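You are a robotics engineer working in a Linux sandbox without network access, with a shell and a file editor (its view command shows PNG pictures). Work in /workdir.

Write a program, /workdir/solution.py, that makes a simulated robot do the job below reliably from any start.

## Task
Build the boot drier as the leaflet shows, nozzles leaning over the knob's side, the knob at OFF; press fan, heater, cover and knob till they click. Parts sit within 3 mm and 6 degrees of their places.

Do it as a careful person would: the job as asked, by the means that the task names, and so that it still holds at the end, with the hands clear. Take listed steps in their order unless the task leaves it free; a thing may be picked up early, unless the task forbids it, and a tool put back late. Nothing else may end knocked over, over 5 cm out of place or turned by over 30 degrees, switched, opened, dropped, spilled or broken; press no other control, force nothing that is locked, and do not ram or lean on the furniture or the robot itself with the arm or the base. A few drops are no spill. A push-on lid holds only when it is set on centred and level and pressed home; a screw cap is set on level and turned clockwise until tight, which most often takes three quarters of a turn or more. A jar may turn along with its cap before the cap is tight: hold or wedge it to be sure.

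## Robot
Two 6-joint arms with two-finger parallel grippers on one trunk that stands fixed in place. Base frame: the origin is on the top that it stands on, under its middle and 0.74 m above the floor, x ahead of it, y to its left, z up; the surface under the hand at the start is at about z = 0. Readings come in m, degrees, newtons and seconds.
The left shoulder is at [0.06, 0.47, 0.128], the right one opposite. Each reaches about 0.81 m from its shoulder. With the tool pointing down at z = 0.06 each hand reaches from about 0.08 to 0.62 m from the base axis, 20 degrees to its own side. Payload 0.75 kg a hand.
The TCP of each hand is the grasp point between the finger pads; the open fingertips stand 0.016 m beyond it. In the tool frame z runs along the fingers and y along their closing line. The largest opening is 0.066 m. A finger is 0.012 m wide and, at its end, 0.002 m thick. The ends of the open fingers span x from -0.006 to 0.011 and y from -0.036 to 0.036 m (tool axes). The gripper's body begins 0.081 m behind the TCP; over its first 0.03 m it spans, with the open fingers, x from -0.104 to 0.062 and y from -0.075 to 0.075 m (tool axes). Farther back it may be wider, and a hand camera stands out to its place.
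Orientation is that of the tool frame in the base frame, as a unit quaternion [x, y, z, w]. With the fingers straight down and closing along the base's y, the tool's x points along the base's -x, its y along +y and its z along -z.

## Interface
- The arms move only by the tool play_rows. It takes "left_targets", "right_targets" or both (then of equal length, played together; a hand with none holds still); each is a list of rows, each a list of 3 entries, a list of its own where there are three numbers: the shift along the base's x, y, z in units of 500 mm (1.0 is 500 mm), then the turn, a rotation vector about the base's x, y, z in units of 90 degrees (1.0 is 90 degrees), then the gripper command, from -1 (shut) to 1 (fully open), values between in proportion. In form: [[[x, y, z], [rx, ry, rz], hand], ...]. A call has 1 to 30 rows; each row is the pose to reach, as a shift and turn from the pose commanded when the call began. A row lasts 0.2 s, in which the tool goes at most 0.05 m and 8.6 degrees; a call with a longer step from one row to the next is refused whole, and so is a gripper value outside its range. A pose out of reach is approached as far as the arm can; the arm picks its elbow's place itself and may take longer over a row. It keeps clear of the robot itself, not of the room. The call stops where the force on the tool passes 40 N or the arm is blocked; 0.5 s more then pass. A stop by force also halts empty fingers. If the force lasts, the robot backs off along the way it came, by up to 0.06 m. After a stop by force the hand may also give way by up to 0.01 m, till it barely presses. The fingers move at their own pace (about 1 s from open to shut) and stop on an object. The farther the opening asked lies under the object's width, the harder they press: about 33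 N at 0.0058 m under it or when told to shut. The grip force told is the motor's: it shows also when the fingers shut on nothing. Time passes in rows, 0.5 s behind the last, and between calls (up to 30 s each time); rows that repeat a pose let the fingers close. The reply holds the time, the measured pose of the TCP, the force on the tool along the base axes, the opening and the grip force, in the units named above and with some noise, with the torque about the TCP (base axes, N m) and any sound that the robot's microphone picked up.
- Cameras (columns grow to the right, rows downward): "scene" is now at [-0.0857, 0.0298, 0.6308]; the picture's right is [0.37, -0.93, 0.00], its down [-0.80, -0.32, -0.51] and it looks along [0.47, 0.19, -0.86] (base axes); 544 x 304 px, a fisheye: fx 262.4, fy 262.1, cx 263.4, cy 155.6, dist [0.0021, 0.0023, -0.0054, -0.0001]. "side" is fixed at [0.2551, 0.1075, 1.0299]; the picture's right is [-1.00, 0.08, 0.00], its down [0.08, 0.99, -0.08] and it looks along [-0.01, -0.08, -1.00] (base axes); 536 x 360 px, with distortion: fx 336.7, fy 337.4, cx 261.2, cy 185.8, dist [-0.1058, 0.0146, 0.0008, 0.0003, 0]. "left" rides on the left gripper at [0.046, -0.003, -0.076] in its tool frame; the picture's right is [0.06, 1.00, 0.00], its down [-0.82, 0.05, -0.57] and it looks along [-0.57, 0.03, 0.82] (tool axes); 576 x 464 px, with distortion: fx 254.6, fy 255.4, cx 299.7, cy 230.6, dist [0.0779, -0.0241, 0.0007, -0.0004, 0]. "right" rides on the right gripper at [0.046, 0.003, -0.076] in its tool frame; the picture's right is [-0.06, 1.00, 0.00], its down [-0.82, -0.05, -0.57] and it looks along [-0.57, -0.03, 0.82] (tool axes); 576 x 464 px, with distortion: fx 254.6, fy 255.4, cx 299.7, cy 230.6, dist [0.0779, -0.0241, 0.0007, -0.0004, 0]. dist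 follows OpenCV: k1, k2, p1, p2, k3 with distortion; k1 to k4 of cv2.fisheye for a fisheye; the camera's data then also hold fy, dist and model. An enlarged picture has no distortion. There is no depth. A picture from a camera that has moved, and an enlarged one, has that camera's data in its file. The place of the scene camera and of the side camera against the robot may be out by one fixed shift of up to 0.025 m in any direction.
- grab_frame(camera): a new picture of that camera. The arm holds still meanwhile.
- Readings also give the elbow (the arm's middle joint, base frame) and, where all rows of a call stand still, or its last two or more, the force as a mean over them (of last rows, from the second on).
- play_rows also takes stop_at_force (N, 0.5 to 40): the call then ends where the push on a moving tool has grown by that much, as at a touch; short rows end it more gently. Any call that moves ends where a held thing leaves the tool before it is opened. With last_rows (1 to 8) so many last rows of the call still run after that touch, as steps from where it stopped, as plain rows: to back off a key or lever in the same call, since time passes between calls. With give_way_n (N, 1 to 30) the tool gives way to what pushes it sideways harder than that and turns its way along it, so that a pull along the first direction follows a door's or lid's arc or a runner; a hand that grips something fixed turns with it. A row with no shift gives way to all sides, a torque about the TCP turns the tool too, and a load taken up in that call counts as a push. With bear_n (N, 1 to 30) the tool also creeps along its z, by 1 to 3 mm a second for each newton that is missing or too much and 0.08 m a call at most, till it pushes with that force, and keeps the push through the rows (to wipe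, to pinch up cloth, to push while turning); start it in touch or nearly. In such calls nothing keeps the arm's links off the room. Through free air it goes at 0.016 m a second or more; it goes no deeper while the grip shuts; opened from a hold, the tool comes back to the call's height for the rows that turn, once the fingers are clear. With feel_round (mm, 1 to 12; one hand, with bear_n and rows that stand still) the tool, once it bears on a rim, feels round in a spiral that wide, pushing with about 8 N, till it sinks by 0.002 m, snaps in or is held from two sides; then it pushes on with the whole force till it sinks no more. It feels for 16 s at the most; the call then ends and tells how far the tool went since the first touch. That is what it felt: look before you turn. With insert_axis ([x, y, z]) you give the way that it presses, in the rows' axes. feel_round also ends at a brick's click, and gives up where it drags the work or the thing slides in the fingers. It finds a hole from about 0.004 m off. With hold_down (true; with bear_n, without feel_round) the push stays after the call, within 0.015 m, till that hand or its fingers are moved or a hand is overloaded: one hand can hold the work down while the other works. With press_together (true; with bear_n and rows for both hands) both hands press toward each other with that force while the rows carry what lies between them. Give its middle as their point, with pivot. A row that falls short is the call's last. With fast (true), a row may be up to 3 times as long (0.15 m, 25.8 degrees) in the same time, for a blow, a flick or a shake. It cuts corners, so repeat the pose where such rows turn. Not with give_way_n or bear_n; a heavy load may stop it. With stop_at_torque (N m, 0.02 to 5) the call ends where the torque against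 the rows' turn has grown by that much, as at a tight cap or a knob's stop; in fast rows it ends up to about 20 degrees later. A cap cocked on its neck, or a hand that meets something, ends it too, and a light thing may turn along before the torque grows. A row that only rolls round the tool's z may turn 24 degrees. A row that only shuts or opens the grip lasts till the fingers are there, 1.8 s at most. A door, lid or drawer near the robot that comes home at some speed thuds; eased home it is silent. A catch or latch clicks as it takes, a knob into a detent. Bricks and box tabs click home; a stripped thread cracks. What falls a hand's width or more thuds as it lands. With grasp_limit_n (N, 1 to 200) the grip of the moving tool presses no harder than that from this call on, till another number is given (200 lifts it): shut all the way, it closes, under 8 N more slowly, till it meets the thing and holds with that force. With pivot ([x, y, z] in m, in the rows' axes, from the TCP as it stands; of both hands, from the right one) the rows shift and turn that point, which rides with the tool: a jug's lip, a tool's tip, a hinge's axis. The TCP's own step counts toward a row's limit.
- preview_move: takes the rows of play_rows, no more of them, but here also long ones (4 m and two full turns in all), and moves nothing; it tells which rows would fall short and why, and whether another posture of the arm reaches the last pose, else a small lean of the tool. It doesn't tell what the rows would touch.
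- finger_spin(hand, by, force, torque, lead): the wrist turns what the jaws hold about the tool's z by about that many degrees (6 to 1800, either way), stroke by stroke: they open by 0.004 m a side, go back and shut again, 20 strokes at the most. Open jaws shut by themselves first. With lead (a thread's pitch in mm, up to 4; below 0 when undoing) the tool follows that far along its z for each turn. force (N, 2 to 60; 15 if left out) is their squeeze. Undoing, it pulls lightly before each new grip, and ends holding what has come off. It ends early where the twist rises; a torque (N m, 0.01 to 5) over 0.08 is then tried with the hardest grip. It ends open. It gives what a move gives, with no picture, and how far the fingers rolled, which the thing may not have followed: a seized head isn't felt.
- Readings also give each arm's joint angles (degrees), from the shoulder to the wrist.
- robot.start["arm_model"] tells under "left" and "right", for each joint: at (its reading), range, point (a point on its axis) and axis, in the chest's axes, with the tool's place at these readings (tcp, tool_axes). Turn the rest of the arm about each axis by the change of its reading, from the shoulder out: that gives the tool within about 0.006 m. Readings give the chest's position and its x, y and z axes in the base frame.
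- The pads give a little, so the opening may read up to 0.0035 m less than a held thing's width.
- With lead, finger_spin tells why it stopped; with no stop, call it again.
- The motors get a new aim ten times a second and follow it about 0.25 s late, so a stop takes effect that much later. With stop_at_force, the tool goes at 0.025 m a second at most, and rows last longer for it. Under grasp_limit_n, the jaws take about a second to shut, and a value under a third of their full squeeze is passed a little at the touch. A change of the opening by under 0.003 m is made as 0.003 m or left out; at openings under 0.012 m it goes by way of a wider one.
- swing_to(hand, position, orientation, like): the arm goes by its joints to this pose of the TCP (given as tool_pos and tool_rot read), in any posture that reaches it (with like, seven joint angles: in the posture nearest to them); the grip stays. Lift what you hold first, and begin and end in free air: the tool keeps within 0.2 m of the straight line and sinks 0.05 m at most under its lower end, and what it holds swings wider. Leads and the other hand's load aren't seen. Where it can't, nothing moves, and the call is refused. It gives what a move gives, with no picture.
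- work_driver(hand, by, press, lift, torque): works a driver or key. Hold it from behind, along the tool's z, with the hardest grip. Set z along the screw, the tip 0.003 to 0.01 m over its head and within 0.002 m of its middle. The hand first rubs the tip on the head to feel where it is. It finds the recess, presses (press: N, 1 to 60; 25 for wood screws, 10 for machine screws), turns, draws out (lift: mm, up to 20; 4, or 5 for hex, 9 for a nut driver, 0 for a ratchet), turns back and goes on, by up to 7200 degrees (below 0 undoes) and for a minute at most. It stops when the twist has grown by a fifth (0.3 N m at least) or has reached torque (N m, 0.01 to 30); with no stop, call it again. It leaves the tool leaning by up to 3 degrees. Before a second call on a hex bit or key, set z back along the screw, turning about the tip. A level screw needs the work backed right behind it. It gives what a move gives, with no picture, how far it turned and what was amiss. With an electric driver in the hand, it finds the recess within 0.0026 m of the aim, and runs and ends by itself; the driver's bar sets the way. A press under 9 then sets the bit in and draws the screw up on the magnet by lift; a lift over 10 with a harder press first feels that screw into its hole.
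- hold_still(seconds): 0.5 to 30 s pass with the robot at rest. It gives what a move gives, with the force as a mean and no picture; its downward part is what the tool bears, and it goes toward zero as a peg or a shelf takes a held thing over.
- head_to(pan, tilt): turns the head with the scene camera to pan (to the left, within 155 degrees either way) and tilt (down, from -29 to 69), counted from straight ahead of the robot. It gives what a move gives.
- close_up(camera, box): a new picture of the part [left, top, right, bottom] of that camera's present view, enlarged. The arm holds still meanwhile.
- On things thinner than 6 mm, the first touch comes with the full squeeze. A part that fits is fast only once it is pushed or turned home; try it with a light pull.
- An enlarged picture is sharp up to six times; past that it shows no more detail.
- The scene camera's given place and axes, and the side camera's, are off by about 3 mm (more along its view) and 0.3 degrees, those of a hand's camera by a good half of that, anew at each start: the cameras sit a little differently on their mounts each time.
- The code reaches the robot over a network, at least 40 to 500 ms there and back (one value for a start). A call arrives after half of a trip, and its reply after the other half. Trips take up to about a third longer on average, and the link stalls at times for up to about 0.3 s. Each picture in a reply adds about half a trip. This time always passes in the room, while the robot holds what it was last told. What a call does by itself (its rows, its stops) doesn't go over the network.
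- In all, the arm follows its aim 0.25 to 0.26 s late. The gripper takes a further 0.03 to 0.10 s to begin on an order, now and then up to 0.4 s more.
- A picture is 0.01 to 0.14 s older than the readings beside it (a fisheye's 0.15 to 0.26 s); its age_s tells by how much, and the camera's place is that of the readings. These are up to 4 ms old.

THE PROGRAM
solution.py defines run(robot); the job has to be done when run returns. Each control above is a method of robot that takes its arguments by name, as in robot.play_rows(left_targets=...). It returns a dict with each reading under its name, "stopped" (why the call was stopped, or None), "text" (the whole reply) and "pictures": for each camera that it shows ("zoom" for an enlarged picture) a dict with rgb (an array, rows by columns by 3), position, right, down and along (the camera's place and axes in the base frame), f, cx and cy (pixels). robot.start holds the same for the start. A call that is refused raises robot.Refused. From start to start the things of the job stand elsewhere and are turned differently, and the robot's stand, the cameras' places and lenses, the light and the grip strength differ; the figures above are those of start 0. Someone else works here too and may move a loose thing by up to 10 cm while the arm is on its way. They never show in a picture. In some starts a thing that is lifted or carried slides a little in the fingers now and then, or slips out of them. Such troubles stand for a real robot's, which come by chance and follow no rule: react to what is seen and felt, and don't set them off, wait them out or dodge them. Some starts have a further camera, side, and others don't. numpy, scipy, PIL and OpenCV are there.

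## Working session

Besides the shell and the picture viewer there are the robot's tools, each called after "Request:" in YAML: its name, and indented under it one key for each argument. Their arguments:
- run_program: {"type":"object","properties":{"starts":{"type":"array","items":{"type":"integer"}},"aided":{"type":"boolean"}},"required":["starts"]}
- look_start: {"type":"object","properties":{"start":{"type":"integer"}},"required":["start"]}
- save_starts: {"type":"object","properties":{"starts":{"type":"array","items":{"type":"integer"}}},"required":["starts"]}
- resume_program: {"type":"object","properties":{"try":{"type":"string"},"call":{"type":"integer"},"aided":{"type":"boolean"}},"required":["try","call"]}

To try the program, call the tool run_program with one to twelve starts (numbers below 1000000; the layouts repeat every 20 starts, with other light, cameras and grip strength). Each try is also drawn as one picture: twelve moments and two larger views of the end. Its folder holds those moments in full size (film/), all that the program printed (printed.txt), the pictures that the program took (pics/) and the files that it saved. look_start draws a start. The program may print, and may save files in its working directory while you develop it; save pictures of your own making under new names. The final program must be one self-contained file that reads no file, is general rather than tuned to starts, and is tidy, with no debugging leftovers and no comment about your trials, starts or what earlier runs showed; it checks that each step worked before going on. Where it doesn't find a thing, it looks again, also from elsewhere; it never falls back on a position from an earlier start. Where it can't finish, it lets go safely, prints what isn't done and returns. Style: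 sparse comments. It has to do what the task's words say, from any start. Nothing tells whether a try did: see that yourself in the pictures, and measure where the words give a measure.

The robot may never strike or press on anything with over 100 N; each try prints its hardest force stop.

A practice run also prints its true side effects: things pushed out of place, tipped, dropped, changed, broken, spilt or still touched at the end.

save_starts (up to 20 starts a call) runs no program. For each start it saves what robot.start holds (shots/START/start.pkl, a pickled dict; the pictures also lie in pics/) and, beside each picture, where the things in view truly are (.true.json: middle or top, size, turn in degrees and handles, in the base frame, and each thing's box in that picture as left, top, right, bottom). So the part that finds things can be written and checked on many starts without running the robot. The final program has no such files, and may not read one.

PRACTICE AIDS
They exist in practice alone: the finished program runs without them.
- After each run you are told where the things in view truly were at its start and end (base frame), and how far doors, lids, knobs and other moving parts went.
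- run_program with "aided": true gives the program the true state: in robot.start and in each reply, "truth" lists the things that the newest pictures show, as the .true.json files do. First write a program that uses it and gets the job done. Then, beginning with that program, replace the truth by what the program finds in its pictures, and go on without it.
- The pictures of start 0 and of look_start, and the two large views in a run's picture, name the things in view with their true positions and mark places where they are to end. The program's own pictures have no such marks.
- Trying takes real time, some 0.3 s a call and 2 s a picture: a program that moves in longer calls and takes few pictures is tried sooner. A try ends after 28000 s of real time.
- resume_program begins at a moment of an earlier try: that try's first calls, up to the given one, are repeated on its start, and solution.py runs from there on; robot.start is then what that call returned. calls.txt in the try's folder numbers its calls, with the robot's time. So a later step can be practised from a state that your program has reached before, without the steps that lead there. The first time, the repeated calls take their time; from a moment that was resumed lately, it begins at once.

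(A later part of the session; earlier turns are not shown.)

```bash
cd /workdir && cat zdev.py ed.py dev.py mont.py; ls runs; ls runs/014_start0 | head -30
```

```text
# ================================================================ DEV ONLY
import time as _time, traceback as _tb, json as _json
np.set_printoptions(precision=1, suppress=True, linewidth=200)
_U = np.array([1e3, 1e3, 1e3, 1, 1, 1]); _S = dict(calls=0, pics=0, clock=0, t0=_time.time(), f=None, views=[], truth=None)
def L(*a):
    if _S['f'] is None: _S['f'] = open('log.txt', 'w')
    print('%d %.0f' % (_S['calls'], _S['clock']), *a, file=_S['f'], flush=True)
class _Robot:
    def __init__(s, r): s.r, s.start, s.Refused = r, r.start, r.Refused
    def __getattr__(s, n):
        def call(**k):
            rep = getattr(s.r, n)(**k); _S['calls'] += 1; _S['clock'] = rep.get('clock', _S['clock'])
            extra = [l for l in rep['text'].split('\n') if l.split(':')[0] not in rep and 'joints allow' not in l] if n == 'play_rows' else []
            if extra or rep.get('stopped') or rep.get('heard'): L('TEXT', n, extra, rep.get('stopped'), rep.get('heard'))
            if rep.get('truth'): _S['truth'] = rep['truth']
            return rep
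        return call
def _wrap(cls, name, before=None, after=None):
    f = getattr(cls, name)
    def g(s, *a, **k):
        c = before(s, *a, **k) if before else None
        r = f(s, *a, **k)
        if after: after(s, r, c, *a, **k)
        return r
    setattr(cls, name, g)
def _view(s, r, c, *a, **k):
    _S['pics'] += 1; s.n = _S['pics']; s.im = None
_wrap(View, '__init__', after=_view)
_F = []
def _fit(s, r, c, *a, **k):
    if len(a) == 6 and len(a[5]) == 5 and a[5][-1] == 1.5: _S['k'] = len(_F)
    _F.append(s)
_wrap(Fit, '__init__', after=_fit); _wrap(Belief, 'absorb', lambda s, H, b, c, a: _S.__setitem__('cov', a))
def _draw(view, shape, T, others, ok):
    if view.im is None: view.im = cv2.resize(view.rgb[:, :, ::-1], None, fx=1.5, fy=1.5, interpolation=cv2.INTER_CUBIC)
    o = Outline(view, shape, T, others, 300)
    if len(o.points) > 1:
        uv, n = o.project(T); off, rate = o.match(T, 2)
        for p, of, r in zip(uv, off, rate):
            cv2.circle(view.im, tuple(np.round(((p + .5) * 1.5 - .5) * 8).astype(int).tolist()), 8, (0, 0, 255) if not ok else (0, 255, 0) if abs(of) < 1.2 and r > .25 else (255, 0, 255), -1, cv2.LINE_AA, 3)
    cv2.imwrite('v%03d.jpg' % view.n, view.im)
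def _obs(s, r, T0, views, t, *a, **k):
    if r is None: return
    f = _F[_S['k']] if not r else next(f for f in _F[::-1] if f.__dict__.get('covariance') is _S['cov'])
    L('   obs v%d' % views[0].n, t.name, r, '%.2f' % f.score, f.seen, delta(T0, f.T) * _U, ('JUMP from %.2f' % _F[_S['k']].score) if r and len(k.get('moves', ())) and f is _F[-1] and len(_F) > 7 + _S['k'] else '')
    _draw(views[0], t.kind.shape, t.T, s.around(t), r)
_wrap(World, 'observe', lambda s, views, t, *a, **k: (_F.clear(), t.T)[1], _obs)
def _gl(s, r, c, goal, *a, **k):
    L('  glide', s.name[0], c * _U, 'err', delta(goal, s.tool.T) * _U, 'F', s.force, '' if k.get('rest', True) else 'on')
_wrap(Arm, 'push', lambda s, T, f: s.tool.T, lambda s, r, c, T, f: L('  push %.0f' % norm(f), delta(c, s.tool.T) * _U, 'F', s.force, 'gap %.1f' % (s.gap * 1e3)))
def _learn(s, way, error, travel):
    with open('slack.txt', 'a') as f: print(*[a.side for a in _S['arms'] if a.slack is s], *way, *np.round(error, 3), round(travel, 2), *np.round(s.lead(way), 3), *[x for a in _S['arms'] if a.slack is s for x in np.round(np.r_[a.q, a.last], 3)], file=f)
_wrap(Slack, 'learn', _learn); _wrap(Arm, '__init__', after=lambda s, *a: _S.setdefault('arms', []).append(s))
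_wrap(Arm, 'follow', lambda s, *a, **k: setattr(s, 'last', s.q))
_wrap(Arm, 'glide', lambda s, goal, *a, **k: delta(s.tool.T, goal), _gl)
_wrap(Arm, 'swing', after=lambda s, r, c, cs: L('  swing', s.name[0], len(cs), s.q, 'err', s.q - cs[-1]))
_wrap(Arm, 'grip', after=lambda s, r, c, o: L('  grip %.0f -> %.1f' % (o * 1e3, s.gap * 1e3), s.force))
_wrap(Builder, 'pick', lambda s, arm, p, g, w: L('PICK', arm.name, p.name, '%.0f' % (w * 1e3), 'lean %.0f' % (180 - tilt_of(p.T @ g)), p.middle * 1e3, 'tilt %.0f' % tilt_of(p.T)),
      lambda s, r, c, arm, p, g, w: L(' in hand', delta(inv(g), p.local) * _U))
_wrap(Builder, 'set_down', lambda s, arm, p, T: L('SET', p.name, T[:3, 3] * 1e3))
def _ins(s, r, c, arm, p, seat, *a):
    L('SEATED', p.name, 'snap', seat.snapped, delta(seat.local, p.local) * _U)
    _S.setdefault('sum', []).append('%s%s' % (p.name[:3], '*' if seat.snapped else '?' if seat.crown else ''))
_wrap(Builder, 'insert', lambda s, arm, p, seat, T: L('INSERT', p.name, 'lean %.0f' % (180 - tilt_of(seat.T @ T @ inv(p.local)))), _ins)
_wrap(Builder, 'press', lambda s, arm, seat: (L('PRESS'), _S.setdefault('sum', []).append('+')))
def _rel(arm, seat):
    return min((delta(t, inv(seat.T) @ arm.held.T) * _U for t in arm.held.kind.twins), key=lambda d: norm(d[3:])) if arm.held and arm.held in seat.parts else ''
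_wrap(Builder, 'sight', after=lambda s, r, c, arm, seat, *a: (_S.__setitem__('seat', seat), L(' sight', _rel(arm, seat))))
_wrap(Builder, 'bear_down', after=lambda s, r, c, arm, *a, **k: L(' bore', '%.1f' % (r * 1e3), 'F', arm.force, _rel(arm, _S['seat']) if 'seat' in _S else ''))
_wrap(Builder, 'calibrate', after=lambda s, r, c, arm: L('CAL', arm.name, arm.joints.offsets))
_wrap(Builder, 'survey', after=lambda s, r, c: L('SURVEY', [t.name for t in s.things if not t.known]))
_wrap(Trouble, '__init__', lambda s, *a: L('TROUBLE', a))
_run = run
def run(robot):
    try: _run(_Robot(robot))
    except Exception: L(_tb.format_exc()); print(_tb.format_exc()[-500:])
    print(' '.join(_S.get('sum', [])), 'calls', _S['calls'], 'pics', _S['pics'], 'sim %.0f real %.0f' % (_S['clock'], _time.time() - _S['t0']))
def sub(f,a,b):
    f='/workdir/src/'+[x for x in __import__('os').listdir('/workdir/src') if x.startswith(f+'_')][0]
    s=open(f).read(); assert s.count(a)==1,(f,a,s.count(a)); open(f,'w').write(s.replace(a,b))
def between(f,a,b,new):
    f='/workdir/src/'+[x for x in __import__('os').listdir('/workdir/src') if x.startswith(f+'_')][0]
    s=open(f).read(); assert s.count(a)==1,(f,a,s.count(a)); i=s.index(a); j=s.index(b,i+1) if b else len(s); open(f,'w').write(s[:i]+new+s[j:])
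import glob,pickle,time,sys,os
for f in sorted(glob.glob('/workdir/src/*.py')): exec(compile(open(f).read(),f,'exec'))
from mont import mont
np.set_printoptions(precision=2,suppress=True,linewidth=180)
def camof(p):
    u,_,v=np.linalg.svd(np.c_[p['right'],p['down'],p['along']]); return pose(u@v,p['position'])
def draw(view,shape,T,others=(),s=2,img=None,col=None):
    im=cv2.resize(view.rgb[:,:,::-1],None,fx=s,fy=s,interpolation=cv2.INTER_CUBIC) if img is None else img
    o=Outline(view,shape,T,others,700)
    if len(o.points)<2: return im
    uv,n=o.project(T); off,rate=o.match(T,2)
    for p,of,r in zip(uv,off,rate):
        cv2.circle(im,tuple(np.round(((p+.5)*s-.5)*8).astype(int).tolist()),int(6*s),col or((0,255,0) if abs(of)<1.2 and r>.25 else (255,0,255)),-1,cv2.LINE_AA,3)
    return im
U=np.array([1e3,1e3,1e3,1,1,1])
import json
def truth(start):
    best=[]
    for c in('side','scene'):
        t=json.load(open('/workdir/shots/%d/pics/000_%s.true.json'%(start%20,c)))['things']
        best+=[x for x in t if not any(x['name']==y['name'] and x['centre']==y['centre'] for y in best)]
    return best
import sys,cv2,numpy as np,os
def mont(files,out,cols=3,size=540,gamma=0.75):
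    ims=[]
    for f in files:
        im=cv2.imread(f) if isinstance(f,str) else f
        s=size/max(im.shape[:2]); im=cv2.resize(im,None,fx=s,fy=s,interpolation=cv2.INTER_AREA if s<1 else cv2.INTER_CUBIC)
        im=(255*(im/255.)**gamma).astype(np.uint8)
        if isinstance(f,str): cv2.putText(im,os.path.basename(f)[:-4],(4,16),0,.5,(0,255,255),1)
        ims.append(im)
    H=max(i.shape[0] for i in ims); W=max(i.shape[1] for i in ims)
    o=np.zeros((H*((len(ims)+cols-1)//cols),W*min(cols,len(ims)),3),np.uint8)
    for k,i in enumerate(ims): o[k//cols*H:k//cols*H+i.shape[0],k%cols*W:k%cols*W+i.shape[1]]=i
    cv2.imwrite(out,o)
if __name__=='__main__': mont(sys.argv[4:],sys.argv[1],int(sys.argv[2]),int(sys.argv[3]))
002_start13
003_start13
004_start10
005_start6
006_start6
007_start20
007_start21
007_start22
007_start27
007_start29
007_start30
007_start31
007_start32
007_start33
007_start34
008_start0
008_start3
009_start3
009_start5
010_start3
011_start0
012_start0
012_start3
013_start0
013_start3
013_start5
013_start6
014_start0
014_start3
calls.txt
film
film.png
log.txt
pics
printed.txt
slack.txt
solution.py
v001.jpg
v003.jpg
v004.jpg
v005.jpg
v006.jpg
v007.jpg
v008.jpg
v009.jpg
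v010.jpg
v011.jpg
v012.jpg
v013.jpg
v014.jpg
v015.jpg
v016.jpg
v019.jpg
v020.jpg
v021.jpg
v022.jpg
v023.jpg
v024.jpg
v025.jpg
```

```bash
cd /workdir && sed -n 1,75p runs/014_start0/log.txt | cut -c1-150; python3 mont.py v/m.png 3 520 runs/014_start0/v01{3,4,5}.jpg runs/014_start0/v09{6,7,8}.jpg
```

```text
2 8   swing l 1 [  0.4 -37.  111.9  -0.  104.8   0.5] err [ 0.4 -0.6 -0.1 -0.   0.3  0.5]
4 13   swing r 1 [ -0.2 -36.8 112.1   0.1 104.5  -0.1] err [-0.2 -0.4  0.2  0.1 -0.  -0.1]
9 16    obs v1 board True 0.63 957 [ 1.6 -2.  -1.   0.1 -0.  -3. ] 
9 16    obs v1 leaflet True 0.45 136 [ 5.1  9.2  0.   0.   0.3 -0.6] 
10 16    obs v3 case True 0.53 1001 [-0.   0.   0.5  0.1 -0.1 -0. ] 
11 16    obs v4 cover True 0.65 631 [ 0.2 -0.  -0.4  0.2 -0.   0. ] 
12 16    obs v5 tube True 0.53 363 [-0.4  0.2  0.2  0.2  0.3  0. ] 
13 16    obs v6 tube True 0.60 374 [-0.5  0.4  0.3  0.3  0.4 -0. ] 
14 16    obs v7 filter True 0.64 208 [ 0.   0.1 -0.1  0.2  0.1  0. ] 
15 16    obs v8 heater True 0.54 555 [ 0.  0. -0.  0.  0.  0.] 
16 16    obs v9 fan True 0.48 657 [-0.6 -0.4  0.3  0.1 -0.3 -0. ] 
17 16    obs v10 nozzle True 0.63 281 [-0.2  0.2  0.4  0.5  0.1 -0. ] 
18 16    obs v11 nozzle True 0.67 336 [ 0.3 -0.   0.  -0.  -0.4 -0. ] 
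19 16    obs v12 knob True 0.70 169 [ 0.  -0.  -0.3 -0.7  0.9  0.1] 
19 16 SURVEY []
20 54   swing l 1 [-58.8  -5.4 101.6  -0.   84.7 -33.9] err [-0.   0.4  0.4 -0.  -0.  -0.2]
21 54    obs v13 fingers True 0.51 130 [ 2.   0.4 -3.6 -0.  -0.   0.2] 
21 54    obs v13 case True 0.37 392 [-31.9 -36.5 -18.1  -1.8   4.5  -0.4] 
21 54    obs v13 nozzle False 0.01 71 [ 0.   0.   0.2  0.  -0.   0. ] 
21 54    obs v13 filter False 0.01 75 [-0.   0.3  0.   0.1  0.   0. ] 
21 54    obs v13 fan False 0.05 250 [ 0.7 -0.3 -0.7 -0.1 -0.1 -0. ] 
21 54    obs v13 heater False 0.11 244 [-1.   1.4 -0.9  0.2  0.5  0.1] 
21 54    obs v13 knob False 0.01 88 [-0.1 -0.3 -0.3 -0.1 -0.1  0.1] 
22 58   swing l 1 [-63.    8.6  88.8  -6.5  71.8   8.3] err [-0.3 -0.1  0.5  0.1 -0.4 -0.3]
23 58    obs v14 fingers True 0.59 130 [-0.  -0.   0.1  0.  -0.1  0.1] 
23 58    obs v14 case False 0.21 583 [-4.1  1.  -1.  -0.   0.3  0.1] 
23 58    obs v14 cover False 0.14 407 [16.3  4.   1.5 -0.1 -1.1  1.3] 
23 58    obs v14 tube False 0.18 129 [21.6  6.6  3.9 -0.3 -1.   1.8] 
23 58    obs v14 tube False 0.23 117 [25.2  9.6  9.4 -0.5 -1.7  2.1] 
23 58    obs v14 filter False 0.21 26 [ 1.2 19.2  6.   2.8 -0.1  1.6] 
23 58    obs v14 nozzle False 0.05 96 [-5.6 -6.8 13.9 -1.8  0.  -0.2] 
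24 66   swing l 1 [-35.8   7.   91.1 -12.9  91.6 -45. ] err [-0.1  0.7 -0.2  0.1 -0.1 -0.2]
25 66    obs v15 fingers True 0.73 128 [-0.1  0.  -0.2  0.1 -0.1 -0.2] 
25 66    obs v15 case False 0.16 344 [ 6.2 16.5 -0.7  0.3 -0.3 -0.7] 
25 66    obs v15 nozzle False 0.03 165 [-3.3 -4.7 -1.6 -0.3  0.6 -0.4] 
25 66    obs v15 filter False 0.13 37 [ -2.1 -13.2   4.7  -1.1   0.6  -1.2] 
25 66    obs v15 heater False 0.14 135 [-11.7  15.7  -4.7   2.    0.4   1.4] 
25 66    obs v15 fan True 0.42 253 [ 1.  25.   3.7  2.2  0.9 -1.3] 
25 66    obs v15 knob False 0.04 100 [-1.4  0.1  0.7 -0.  -0.   0.4] 
25 66 CAL left [-0.3 -4.8  2.7  3.8 -0.1 -1.8]
25 66 PICK left filter 8 lean 0 [419.8 181.9  23.5] tilt 0
26 69   grip 24 -> 23.7 [ 0.3 -0.4 -2. ]
27 73   swing l 1 [-38.3  29.3  79.7  -2.6  74.6 -36.9] err [-0.1  0.2 -0.1 -0.   0.2  0.1]
28 73    obs v16 nozzle False 0.13 62 [ 1.   2.1  1.1 -0.1 -0.2  0.2] 
28 73    obs v16 heater True 0.44 490 [-11.3   8.6  12.3   0.6  -1.2   2.3] 
28 73 TROUBLE ("the nozzle isn't where it was",)
29 77   glide l [ 0.  0. 45.  0.  0.  0.] err [-0.7  1.  -6.4  0.7  0.8  0.2] F [-0.4  0.  -2.4] 
31 84   swing l 1 [  0.4 -37.4 111.5  -0.1 104.5   0.4] err [ 0.4 -0.9 -0.4 -0.1 -0.   0.4]
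37 87    obs v19 case True 0.53 990 [-0.1  0.2  0.4  0.   0.   0. ] 
38 87    obs v20 cover True 0.65 626 [-0.  -0.3 -0.4  0.  -0.  -0. ] 
39 87    obs v21 tube True 0.66 308 [-0.2 -0.   0.2 -0.   0.   0.1] 
40 87    obs v22 tube True 0.61 373 [ 0.3  0.2  0.2 -0.   0.   0. ] 
41 87    obs v23 filter True 0.64 176 [-0.  -0.3 -0.6 -0.1 -0.1 -0. ] 
42 87    obs v24 heater True 0.52 546 [ 0.2  0.1 -0.  -0.  -0.  -0.1] 
43 87    obs v25 fan True 0.47 656 [-0.3 -0.   0.5  0.   0.   0.1] 
44 87    obs v26 nozzle True 0.63 281 [-0.2  0.   0.3  0.   0.   0. ] 
45 87    obs v27 nozzle True 0.69 329 [-0.1 -0.1  0.   0.  -0.   0. ] 
46 87    obs v28 knob True 0.71 168 [-0.1 -0.  -0.2 -0.2  0.3  0.3] 
46 87 SURVEY []
46 87 PICK left filter 8 lean 0 [406.7 171.7  23.4] tilt 0
47 96   grip 24 -> 23.7 [0.1 0.2 0.1]
49 107   swing l 1 [-39.1  25.4  84.8  -3.1  71.1 140.6] err [-0.2  0.   0.2 -0.1 -0.  -0.2]
50 107    obs v29 case False 0.01 32 [ 1.  -0.2 -0.6  0.  -0.1  0.1] 
50 107    obs v29 nozzle True 0.52 130 [-5.4  7.3 16.9 -1.  -4.2  0.9] 
50 107    obs v29 heater True 0.49 36 [-1.3 -0.3  1.3 -0.1  0.1  0.1] 
50 107    obs v29 fan True 0.52 219 [-0.6  0.1  0.8 -0.2 -0.  -0.1] 
50 107    obs v29 filter True 0.41 292 [-1.1  0.1  0.8 -0.3 -0.1  0.1] 
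51 111   glide l [ -8.    9.3 -11.9  -0.9  -4.    0.9] err [-1.2  0.3 -2.8  0.5 -0.   0.1] F [ 1.3 -1.7  0.2] 
52 111    obs v30 filter True 0.66 155 [ 0.8  0.8  3.9 -0.1 -0.1 -0.1] 
53 113   glide l [ 2.4 -0.3 -8.8 -0.3 -0.  -0.1] err [-0.3  0.2  0.9 -0.1 -0.1  0. ] F [ 0.1 -0.6 -0.1] 
54 113    obs v31 filter True 0.57 369 [-0.   0.1  0.2  0.1  0.  -0.1] 
55 116   glide l [ 0.9 -1.1 -4.1  0.3  0.1 -0.1] err [-0.1 -0.3  0.1 -0.1  0.1 -0.3] F [ 2.1 -2.4 -0.4] 
56 118   grip 0 -> 6.7 [ 1.  -0.6  0.6]
57 120   glide l [ 0.  0. 14.  0.  0.  0.] err [-1.2  0.6 -1.6  0.2  0.3  0.2] F [ 1.1 -0.7 -3.4] on
58 123   glide l [ 0.  0. 31.  0.  0.  0.] err [-1.3  1.4 -1.   0.1  0.1  0.1] F [-0.8  0.5 -1.6] 
```

View /workdir/v/m.png

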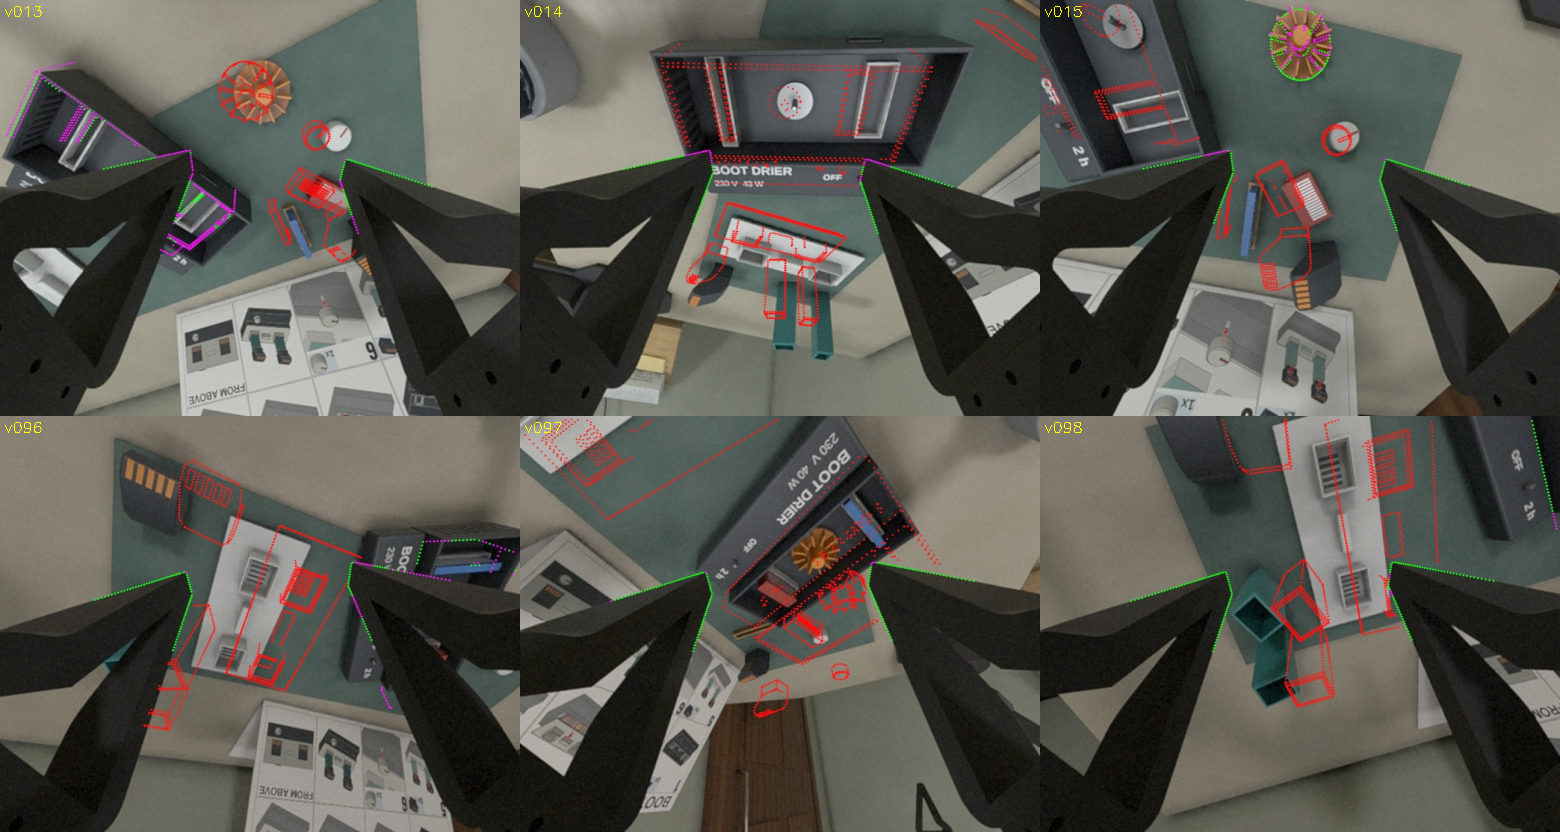

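```bash
cd /workdir && grep -n "PICK\|INSERT\|SEATED\|TROUBLE" runs/014_start3/log.txt | cut -c1-120 | head -30; awk '/INSERT tube/{c++} c==1' runs/014_start3/log.txt | head -62 | cut -c1-140
```

```text
39:26 77 PICK left filter 8 lean 1 [412.  190.1  23.6] tilt 1
56:38 103 INSERT filter lean 1
89:62 150 SEATED filter snap False [ 0.2 -0.3 -1.1  0.   0.4 -0. ]
90:62 150 PICK left fan 16 lean 0 [249.4 221.1  20.6] tilt 0
110:75 184 INSERT fan lean 1
155:107 244 SEATED fan snap True [-0.6  0.2  0.3 -0.  -0.4  0.7]
156:107 244 PICK left heater 18 lean 0 [411.5 249.9  22.8] tilt 0
173:119 273 INSERT heater lean 1
212:145 324 SEATED heater snap True [-0.   0.2  0.3  0.2 -0.1 -0.2]
236:152 353 PICK right cover 40 lean 10 [ 341.5 -166.2   22.4] tilt 0
255:166 386 INSERT cover lean 9
311:203 452 SEATED cover snap True [-0.1  0.4  0.  -1.  -0.2 -0. ]
312:203 452 PICK right tube 36 lean 30 [ 452.6 -271.2   61. ] tilt 0
329:219 490 INSERT tube lean 30
384:254 555 SEATED tube snap False [-0.1 -0.8  6.2 -5.1  2.1  0.1]
385:254 555 PICK right tube 36 lean 15 [ 276.8 -282.3   60.7] tilt 1
400:268 588 INSERT tube lean 15
446:295 643 SEATED tube snap False [ 0.2 -0.   0.4  0.4 -0.  -0.1]
448:296 653 PICK left nozzle 43 lean 15 [414.6 328.3  40.1] tilt 0
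463:308 680 INSERT nozzle lean 10
467:310 688 TROUBLE ("the tube isn't where it was",)
473:321 702 INSERT nozzle lean 9
477:324 716 TROUBLE ("the tube isn't where it was",)
483:335 731 INSERT nozzle lean 10
487:338 745 TROUBLE ("the tube isn't where it was",)
493:348 758 INSERT nozzle lean 10
497:350 770 TROUBLE ("the tube isn't where it was",)
503:360 783 INSERT nozzle lean 10
507:362 795 TROUBLE ("the tube isn't where it was",)
513:372 808 TROUBLE ('gave up',)
219 490 INSERT tube lean 30
220 497   swing r 2 [ 52.3  39.   39.8  20.3  78.1 -39.7] err [-0.   0.5 -0.4 -0.4  0.4  0.1]
221 497    obs v68 case True 0.53 104 [-1.9 -1.1  1.4 -0.1  0.3  0.2] 
221 497    obs v68 cover True 0.76 217 [-0.3 -0.9  0.2  0.1 -0.3 -0.3] 
221 497    obs v68 tube True 0.58 410 [-0.1  0.1  0.   0.1  0.   0.1] 
221 497  sight [-2.2 -1.9 37.5  0.5 -0.   0.4]
222 501   glide r [-2.2 -2.8 -5.2  0.5 -0.  -0.4] err [ 1.4  0.2 -6.9 -0.5  0.1 -0.1] F [1.  1.4 0. ] 
223 501    obs v69 case True 0.50 106 [ 0.1 -0.2  0.1 -0.   0.  -0. ] 
223 501    obs v69 cover True 0.75 262 [-0.1 -0.1  0.  -0.   0.  -0. ] 
223 501    obs v69 tube True 0.58 408 [ 0.   0.  -0.   0.  -0.   0.1] 
223 501  sight [ 0.  -0.1 26.   0.4 -0.3  0.1]
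224 505   glide r [-0.4 -0.9  0.8  0.4 -0.3 -0.1] err [ 0.  -0.3 -4.1 -0.3  0.3  0.1] F [5.2 7.1 2.2] 
225 505    obs v70 case True 0.60 153 [-2.   1.8  0.2 -1.5 -0.   0. ] JUMP from 0.52
225 505    obs v70 cover True 0.69 284 [ 1.7 -2.6  0.4  1.  -0.1  0.3] 
225 505    obs v70 tube True 0.57 411 [ 0.   0.1  0.   0.  -0.   0.1] 
225 505  sight [ 1.5  1.2 22.6 -0.1 -0.6 -0.1]
226 508   glide r [ 0.4  1.3  3.2 -0.1 -0.6  0.1] err [-0.2 -0.   1.9  0.2  0.2  0.2] F [ 1.   0.8 -0.7] 
227 508    obs v71 case True 0.55 105 [ 0.3 -0.7  0.1  0.3 -0.1 -0.2] JUMP from 0.48
227 508    obs v71 cover True 0.75 247 [ 0.   0.2 -0.2 -0.1  0.1 -0. ] 
227 508    obs v71 tube True 0.57 409 [ 0.  -0.1 -0.  -0.  -0.   0. ] 
227 508  sight [ 1.5 -2.3 28.5  0.1 -0.1  0.5]
228 512   glide r [ 1.3 -2.3 -3.2  0.1 -0.1 -0.5] err [-1.1  0.4 -0.8  0.   0.1  0.2] F [ 2.4  2.  -0.4] 
229 512    obs v72 case True 0.54 106 [-0.1 -0.2  0.1  0.1  0.   0. ] 
229 512    obs v72 cover True 0.75 267 [-0.1  0.1  0.  -0.1  0.  -0.1] 
229 512    obs v72 tube True 0.58 410 [-0. -0. -0. -0. -0.  0.] 
229 512  sight [ 2.2 -1.3 25.1 -0.1 -0.2  0.3]
230 515   glide r [ 0.   0.  -2.5  0.   0.   0. ] err [ 0.8 -0.8  2.2  0.  -0.2 -0.1] F [5.7 6.9 1.3] on
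231 517   push 7 [-0.7 -1.6 -1.6 -0.6  0.   0.1] F [-1.9 -2.1 -0.9] gap 34.7
232 519   glide r [ 0.   0.  -2.5  0.6  0.1 -0. ] err [ 0.4  1.4  1.3 -0.1 -0.1  0.1] F [6.7 8.8 1.4] on
233 520   glide r [-0.4 -1.4 -2.5  0.1  0.1 -0.1] err [ 0.   0.9  2.  -0.  -0.2  0.1] F [6.5 9.  2.2] on
234 522   push 7 [ 0.6 -1.9 -1.9 -0.3  0.  -0.1] F [3.  4.6 3.3] gap 34.7
235 524   glide r [ 0.   0.  -2.5  0.3  0.2 -0.1] err [ 0.2 -0.4  2.4  0.1 -0.1  0. ] F [5.8 6.5 1.1] on
236 525   push 7 [ 0.6 -0.2 -1.3  0.1 -0.1 -0. ] F [6.1 8.8 7.2] gap 34.7
237 527   push 7 [ 0.  -0.1 -0.1 -0.  -0.  -0. ] F [2.5 3.5 2.8] gap 34.7
238 529   push 11 [-0.1  0.3 -1.  -0.1 -0.3 -0.2] F [1.7 4.6 6.4] gap 34.7
239 530   push 14 [-0.3 -0.   0.  -0.1 -0.1  0.1] F [2.5 3.4 9.5] gap 34.7
240 532   push 17 [ 0.1 -1.1  0.2 -0.2 -0.   0.1] F [-0.2  1.7  9. ] gap 34.7
241 534   push 20 [ 0.  -0.6 -0.4 -0.2  0.1 -0.1] F [ 5.4  8.3 16. ] gap 34.7
241 534  bore 8.0 F [ 5.4  8.3 16. ] [ 0.2  5.3 17.1  0.4  0.3  0.1]
242 535   push 11 [-0.5 -0.1  0.2 -0.2 -0.4 -0.2] F [-0.1  0.7  4.1] gap 34.7
243 537   push 14 [-0.3  0.   0.  -0.  -0.1  0.3] F [ 6.   8.7 11.5] gap 34.7
244 538   push 18 [ 0.  -0.4 -0.1 -0.1 -0.1 -0.1] F [ 6.3  8.2 13.1] gap 34.7
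245 540   push 21 [-0.  -1.5  0.   0.1 -0.1 -0.1] F [ 5.7  8.  16. ] gap 34.7
246 542   push 25 [  0.3  -2.7 -11.7  -1.7   0.5  -0. ] F [ 6.7 10.5 13.6] gap 34.7
247 543   push 25 [-1.2 -0.8  0.3  1.2 -0.6  0.1] F [ 6.2 11.7 19.2] gap 34.7
248 545   push 28 [-0.2 -0.5 -0.   0.1 -0.2 -0. ] F [ 6.5 10.8 21.4] gap 34.7
249 547   push 30 [-0.2 -0.5  0.   0.2 -0.1 -0.1] F [ 7.8 12.7 23.6] gap 34.7
249 547  bore 11.2 F [ 7.8 12.7 23.6] [ 0.5 12.8  6.   1.   1.4 -0. ]
250 548   push 0 [-0.1 -0.1  0.2 -0.   0.  -0. ] F [-1.8 -0.3 -6.3] gap 34.7
251 550   grip 45 -> 45.0 [-1.1 -0.9 -1. ]
252 555   glide r [ 0.  0. 42.  0.  0.  0.] err [-0.7 -1.2  5.6  0.2 -0.1  0.1] F [-0.2  0.7 -0.8] 
253 555    obs v73 case True 0.42 118 [-0.7 -1.1 -0.1 -0.1  0.1 -0. ] 
253 555    obs v73 cover True 0.69 256 [-0.  -0.5  0.7 -0.1 -0.1 -0.2] 
253 555  sight 
254 555    obs v74 tube True 0.64 293 [ 0.1  0.8  6.2  5.2 -2.   0.1] JUMP from 0.36
254 555 SEATED tube snap False [-0.1 -0.8  6.2 -5.1  2.1  0.1]
254 555 PICK right tube 36 lean 15 [ 276.8 -282.3   60.7] tilt 1
255 559   grip 52 -> 51.8 [2.  1.  1.2]
257 568   swing r 1 [ 43.9 -22.1 126.1  -3.5  61.4  26.2] err [ 0.  -1.3 -0.   0.1 -0.5  0.3]
258 568    obs v75 tube True 0.61 306 [ 1.6 -0.2  0.3 -0.3 -0.4  0.2] 
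259 572   glide r [  1.1  -1.3 -35.8  -1.7   0.5   0.5] err [-0.6  1.5  2.3  0.2 -0.2  0.4] F [ 1.2  1.7 -0.5] 
260 574   glide r [ 0.6 -1.5 -2.3 -0.2  0.2 -0.4] err [-0.2  0.3 -0.4  0.1  0.1  0.1] F [ 2.4  1.7 -0.4] 
```

```bash
cd /workdir && python3 mont.py v/m.png 3 520 runs/014_start3/v0{69,72,74,80,89,90}.jpg; ls runs/014_start3/v08* runs/014_start3/v09*; awk '/INSERT nozzle/{c++} c==1' runs/014_start3/log.txt | head -12 | cut -c1-140
```

```text
runs/014_start3/v080.jpg
runs/014_start3/v081.jpg
runs/014_start3/v082.jpg
runs/014_start3/v083.jpg
runs/014_start3/v084.jpg
runs/014_start3/v085.jpg
runs/014_start3/v086.jpg
runs/014_start3/v087.jpg
runs/014_start3/v088.jpg
runs/014_start3/v089.jpg
runs/014_start3/v090.jpg
runs/014_start3/v093.jpg
runs/014_start3/v094.jpg
runs/014_start3/v095.jpg
runs/014_start3/v096.jpg
runs/014_start3/v099.jpg
308 680 INSERT nozzle lean 10
309 688   swing l 3 [ -52.9   33.4   37.1   -3.4  100.4 -147. ] err [-0.   0.5 -0.4  0.1 -0.2 -0. ]
310 688    obs v90 case True 0.36 231 [ 2.1 -8.7 -0.1 -1.3 -0.3 -0.5] 
310 688    obs v90 cover False 0.08 249 [-1.1  0.2  5.  -0.4  0.3  0.1] 
310 688 TROUBLE ("the tube isn't where it was",)
313 699   swing l 1 [ -0.  -37.7 112.3  -0.1 104.4  -0.1] err [-0.  -1.2  0.4 -0.1 -0.1 -0.1]
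319 702    obs v93 case True 0.39 400 [-2.6 -1.7  1.2  1.1  0.2  0.2] JUMP from 0.34
320 702    obs v94 nozzle True 0.63 340 [-0.8 -0.4  0.1 -0.1 -0.   0. ] 
321 702    obs v95 knob True 0.72 158 [-0.2 -0.2 -0.8 -0.2  0.2 -0.1] 
321 702 SURVEY []
```

View /workdir/v/m.png

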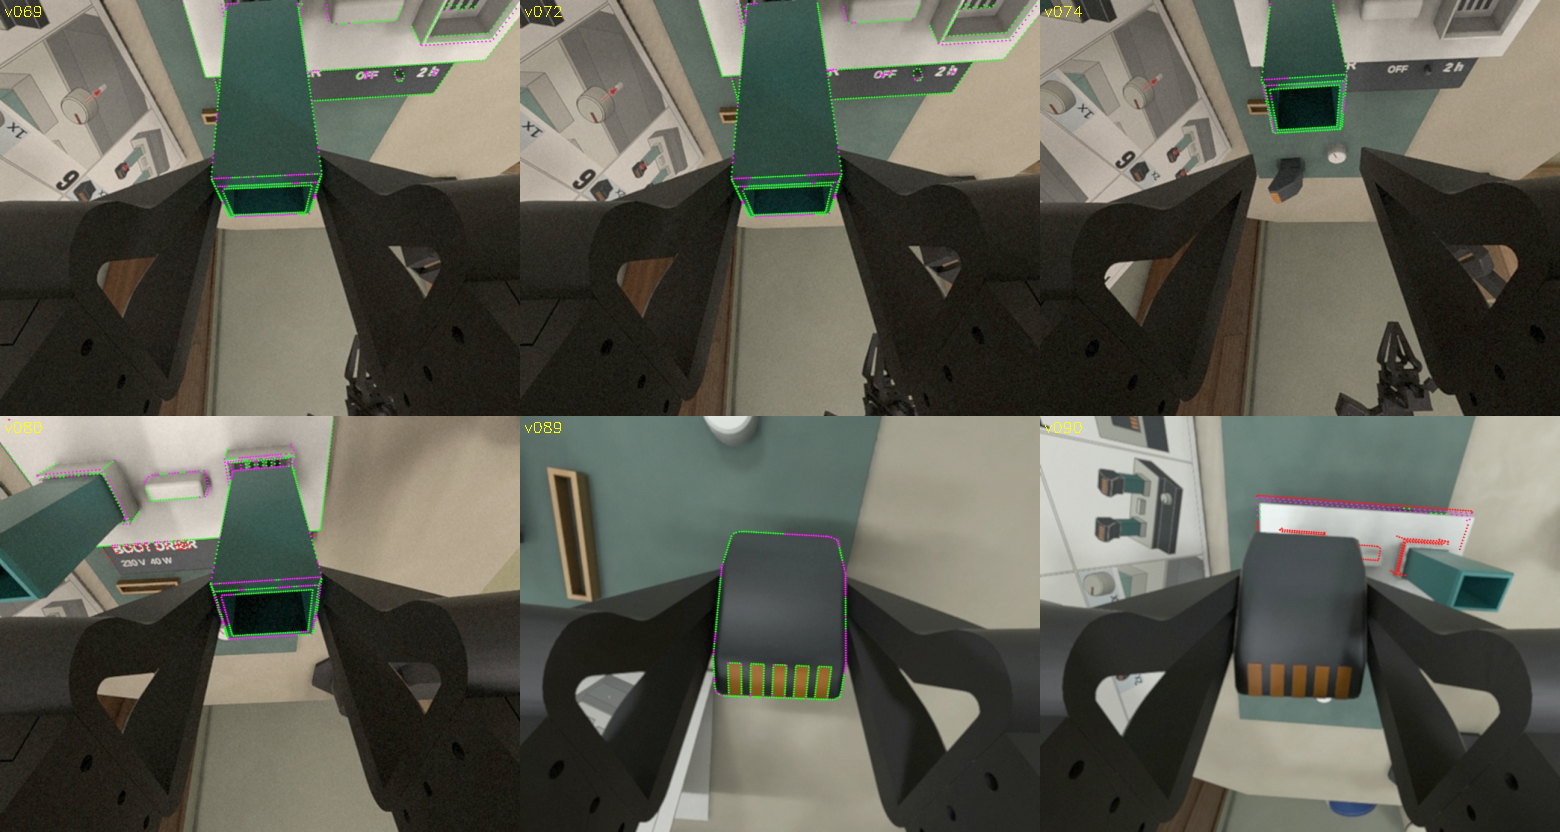

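```bash
cd /workdir && awk '/INSERT tube/{c++} c==2' runs/014_start3/log.txt | grep -v obs | sed -n 8,30p | cut -c1-120; awk '/INSERT cover/{c++} c==1' runs/014_start3/log.txt | head -58 | cut -c1-120
```

```text
275 609   glide r [ 0.7 -1.3  0.9  0.3 -0.1 -0. ] err [-0.6  1.2 -2.7 -0.   0.1 -0. ] F [2.2 5.9 2.2] 
276 609  sight [ 1.8 -1.9 23.2  0.1 -0.   0.1]
277 613   glide r [ 1.8 -2.1  2.1  0.1 -0.  -0.1] err [-2.   0.2 -0.8  0.   0.1  0.2] F [-1.  -1.6 -2.3] 
278 613  sight [ 2.8 -1.4 24.9 -0.  -0.2  0. ]
279 617   glide r [-0.   0.  -2.5  0.   0.   0. ] err [ 1.1 -1.1  2.8 -0.  -0.3 -0.1] F [1.7 3.5 0.2] on
280 618   push 7 [ 0.3 -0.9 -2.  -0.3 -0.   0. ] F [1.5 1.5 1.5] gap 34.7
281 620   glide r [-0.   0.  -2.5  0.3  0.3  0.1] err [ 0.4 -0.2  0.8 -0.   0.1 -0. ] F [3.1 7.5 2. ] on
282 622   glide r [-0.4  0.2 -2.5  0.  -0.1  0. ] err [ 0.4 -0.5  0.8  0.1 -0.   0.1] F [3.7 8.7 1.6] on
283 623   glide r [-0.4  0.5 -2.5 -0.1  0.  -0.1] err [ 1.2 -0.7 -3.1 -0.  -0.3 -0. ] F [2.1 3.5 1.5] on
284 625   glide r [-1.2  0.8 -2.5  0.   0.3  0. ] err [ 1.2 -0.5 -1.6 -0.1 -0.2  0. ] F [1.4 0.4 0. ] on
285 627   glide r [-1.2  0.5 -2.5  0.1  0.2 -0. ] err [ 1.5 -0.2 -0.1  0.1 -0.2  0. ] F [3.9 8.4 2.1] on
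286 629   glide r [-1.5  0.3 -2.5 -0.1  0.2 -0. ] err [ 1.3 -0.8 -0.3 -0.  -0.3  0.1] F [2.7 5.2 1.4] on
287 630   glide r [-1.3  0.8 -2.5  0.   0.3 -0.1] err [ 1.1 -0.8 -1.3 -0.  -0.2 -0.1] F [0.4 0.9 4.6] on
288 632   glide r [-1.1  0.9 -2.5  0.   0.2  0.1] err [ 1.4  0.2  2.5  0.3 -0.2 -0.2] F [0.7 1.8 9.5] on
289 633   push 12 [-0.3 -1.  -0.2 -0.3 -0.1  0.4] F [-1.1 -1.2  2.4] gap 34.7
290 635   push 15 [-0.1 -0.1  0.   0.   0.  -0.2] F [ 3.2  6.8 12.9] gap 34.7
290 635  bore 24.2 F [ 3.2  6.8 12.9] [ 0.   1.6  0.7 -0.   0.   0.1]
291 637   push 0 [ 0.  -0.1  0.1 -0.   0.  -0. ] F [-0.3  0.7 -1.2] gap 34.7
292 639   grip 45 -> 45.0 [1.8 4.  0.5]
293 643   glide r [ 0.  0. 42.  0.  0.  0.] err [-0.3 -1.1  1.6 -0.1 -0.1  0.1] F [-2.4 -3.2 -2.4] 
294 643  sight 
295 643 SEATED tube snap False [ 0.2 -0.   0.4  0.4 -0.  -0.1]
296 653   swing r 1 [ -0.  -38.1 111.9   0.2 104.3   0.1] err [-0.  -1.6 -0.   0.2 -0.2  0.1]
166 386 INSERT cover lean 9
168 397   swing r 3 [ 61.5  42.3  47.    6.6  83.3 149.7] err [ 0.1  0.1  0.4 -0.1 -0.1 -0.2]
170 397    obs v53 case True 0.41 298 [ 0.1  0.9  0.3  0.   0.1 -0.1] 
170 397    obs v52 case True 0.76 91 [-0.5  2.   1.1 -1.   0.   0.4] 
170 397    obs v52 cover True 0.61 391 [ 0.  0. -0.  0.  0. -0.] 
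170 397    obs v53 cover False 0.23 391 [ 0.5  0.4  0.4 -0.4  0.2 -0. ] 
170 397  sight [ 2.2  7.  30.7 -0.3  0.4 -0.1]
171 402   glide r [  2.2   7.1 -13.5  -0.3   0.4   0.1] err [ 0.5 -0.6 -1.8 -0.3  0.1 -0.1] F [1.9 3.2 0.3] 
173 402    obs v55 case True 0.42 288 [0.1 0.2 0.1 0.  0.  0. ] 
173 402    obs v54 case True 0.61 59 [-0.3 -4.2  0.3  0.3 -0.3 -0.3] JUMP from 0.50
173 402    obs v54 cover True 0.62 389 [ 0.  0. -0.  0.  0. -0.] 
173 402    obs v55 cover False 0.28 383 [ 0.6  0.5  0.3 -0.2  0.   0. ] 
173 402  sight [-0.2 -2.4 15.1  0.7 -0.2  0.2]
174 407   glide r [-0.2 -2.8 -3.5  0.7 -0.2 -0.2] err [ 0.4 -0.8 -7.7 -0.7  0.3 -0.1] F [ 0.1 -0.3 -1.2] 
176 407    obs v57 case True 0.45 385 [ 0.9  4.1  0.1 -0.5  0.5  0.4] JUMP from 0.17
176 407    obs v56 case True 0.91 91 [-0.7 -4.9 -0.5  0.3  0.1 -0.5] JUMP from 0.45
176 407    obs v56 cover True 0.62 389 [ 0.   0.  -0.   0.1  0.   0. ] 
176 407    obs v57 cover True 0.64 385 [ 0.4  4.   0.1 -0.4  0.   0.1] 
176 407  sight [ 1.9  1.8  5.1  0.9  0.1 -0. ]
177 411   glide r [1.9 1.4 5.5 0.9 0.2 0. ] err [-0.4  0.6 -0.3 -0.2  0.1 -0. ] F [ 1.2  0.6 -2.4] 
179 411    obs v59 case True 0.46 277 [ 1.6  0.9 -0.   0.1  0.9  0.7] JUMP from 0.40
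179 411    obs v58 case True 0.70 43 [-2.2  0.3  0.1 -1.1 -0.4 -1. ] JUMP from 0.56
179 411    obs v58 cover True 0.61 391 [ 0. -0. -0.  0.  0. -0.] 
179 411    obs v59 cover True 0.62 386 [-0.2  0.1 -0.3 -0.2 -0.1  0.1] 
179 411  sight [ 1.4  2.5 10.3 -0.6  0.6  0.3]
180 416   glide r [ 1.6  2.9 -0.1 -0.6  0.6 -0.3] err [ 0.1 -0.6  1.4 -0.  -0.1 -0.2] F [-1.3 -2.  -1.3] 
182 416    obs v61 case True 0.46 296 [ 1.6 -0.5  0.1 -0.1 -1.   0.4] JUMP from 0.31
182 416    obs v60 case True 0.59 27 [-0.8 -0.4  0.9  0.2  0.1  0.2] 
182 416    obs v60 cover True 0.61 392 [ 0. -0.  0.  0.  0. -0.] 
182 416    obs v61 cover True 0.65 400 [ 0.2  0.2 -0.1 -0.2 -0.   0.1] 
182 416  sight [ 0.4  0.8 10.8  0.3 -0.6 -0.6]
183 420   glide r [ 0.  -0.1 -2.5  0.   0.   0. ] err [ 0.3 -0.  -4.3 -0.1  0.2  0.2] F [3.6 8.3 1.9] on
184 422   glide r [-0.3 -0.2 -2.5  0.1 -0.2 -0.2] err [ 0.   0.2  1.7  0.4 -0.  -0. ] F [5.3 8.6 1.3] on
185 423   push 7 [-0.7 -0.9 -0.1 -0.3 -0.   0.4] F [-1.1 -1.3  2.2] gap 39.1
186 425   push 11 [ 0.8 -0.3 -2.1  0.  -0.1 -0.2] F [3.9 7.8 4.5] gap 39.1
187 426   glide r [ 0.  -0.1 -2.5 -0.1  0.2 -0.2] err [ 0.3  0.5  2.4  0.3 -0.1  0.1] F [-1.2 -1.6  2.4] on
188 428   push 7 [-0.2 -0.5  0.3 -0.3 -0.   0.1] F [-2.6 -3.7 -0.6] gap 39.1
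189 430   push 11 [-0.1 -0.  -0.2  0.   0.   0. ] F [0.6 0.7 3.5] gap 39.1
190 432   push 14 [ 0.4 -0.2 -0.6  0.  -0.2  0.2] F [ 3.3  6.  10.5] gap 39.1
191 433   push 16 [-0.1 -0.2  0.  -0.   0.   0. ] F [-1.1  0.8  7.8] gap 39.1
192 435   push 19 [-0.1 -0.  -0.1  0.   0.   0. ] F [ 4.4  8.  14.5] gap 39.1
192 435  bore 10.4 F [ 4.4  8.  14.5] [ 0.   2.2  0.3  0.3 -0.3 -0.3]
193 436   push 11 [ 0.  -0.   0.1 -0.  -0.  -0. ] F [2.3 4.4 8.2] gap 39.1
194 438   push 14 [-0.  -0.1  0.   0.1 -0.1  0. ] F [-2.6 -2.3  6.3] gap 39.1
195 440   push 18 [-0.  -0.  -0.1 -0.1  0.1  0. ] F [-0.8 -0.3 10. ] gap 39.1
196 441   push 22 [-0.  -0.  -0.1 -0.   0.   0. ] F [ 2.4  6.9 15.4] gap 39.1
197 443   push 25 [-0.1  0.  -0.1  0.  -0.2 -0. ] F [ 2.8  7.1 17.8] gap 39.1
198 445 TEXT play_rows [] None snap
198 445   push 28 [-0.   0.7 -0.9  0.1 -0.1  0. ] F [ 4.7  9.7 20. ] gap 39.1
198 445  bore 1.0 F [ 4.7  9.7 20. ] [ 0.   1.6 -0.7  0.2 -0.  -0.3]
199 446   push 0 [ 0.1 -0.1  0.2 -0.   0.  -0. ] F [0.8 1.9 0.1] gap 39.1
200 448   grip 49 -> 49.3 [1.6 2.3 0.5]
201 452   glide r [ 0.  0. 35.  0.  0.  0.] err [-0.5 -0.4  0.   0.1  0.1  0.1] F [0.7 3.1 0.6] 
202 452    obs v62 case True 0.66 96 [-1.  -1.9  0.9  0.1 -0.2 -0.4] 
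202 452  sight 
203 452    obs v63 cover True 0.71 448 [ 0.2 -0.6 -0.6  1.6  0.3  0. ] 
203 452 SEATED cover snap True [-0.1  0.4  0.  -1.  -0.2 -0. ]
203 452 PICK right tube 36 lean 30 [ 452.6 -271.2   61. ] tilt 0
```

```bash
cd /workdir && python3 mont.py v/m.png 3 520 runs/014_start3/v0{51,52,53,54,57,58}.jpg; ls runs/014_start3/pics | sed -n 1,6p; ls runs/014_start3/pics | wc -l
```

```text
000_left.json
000_left.png
000_right.json
000_right.png
000_scene.json
000_scene.png
258
```

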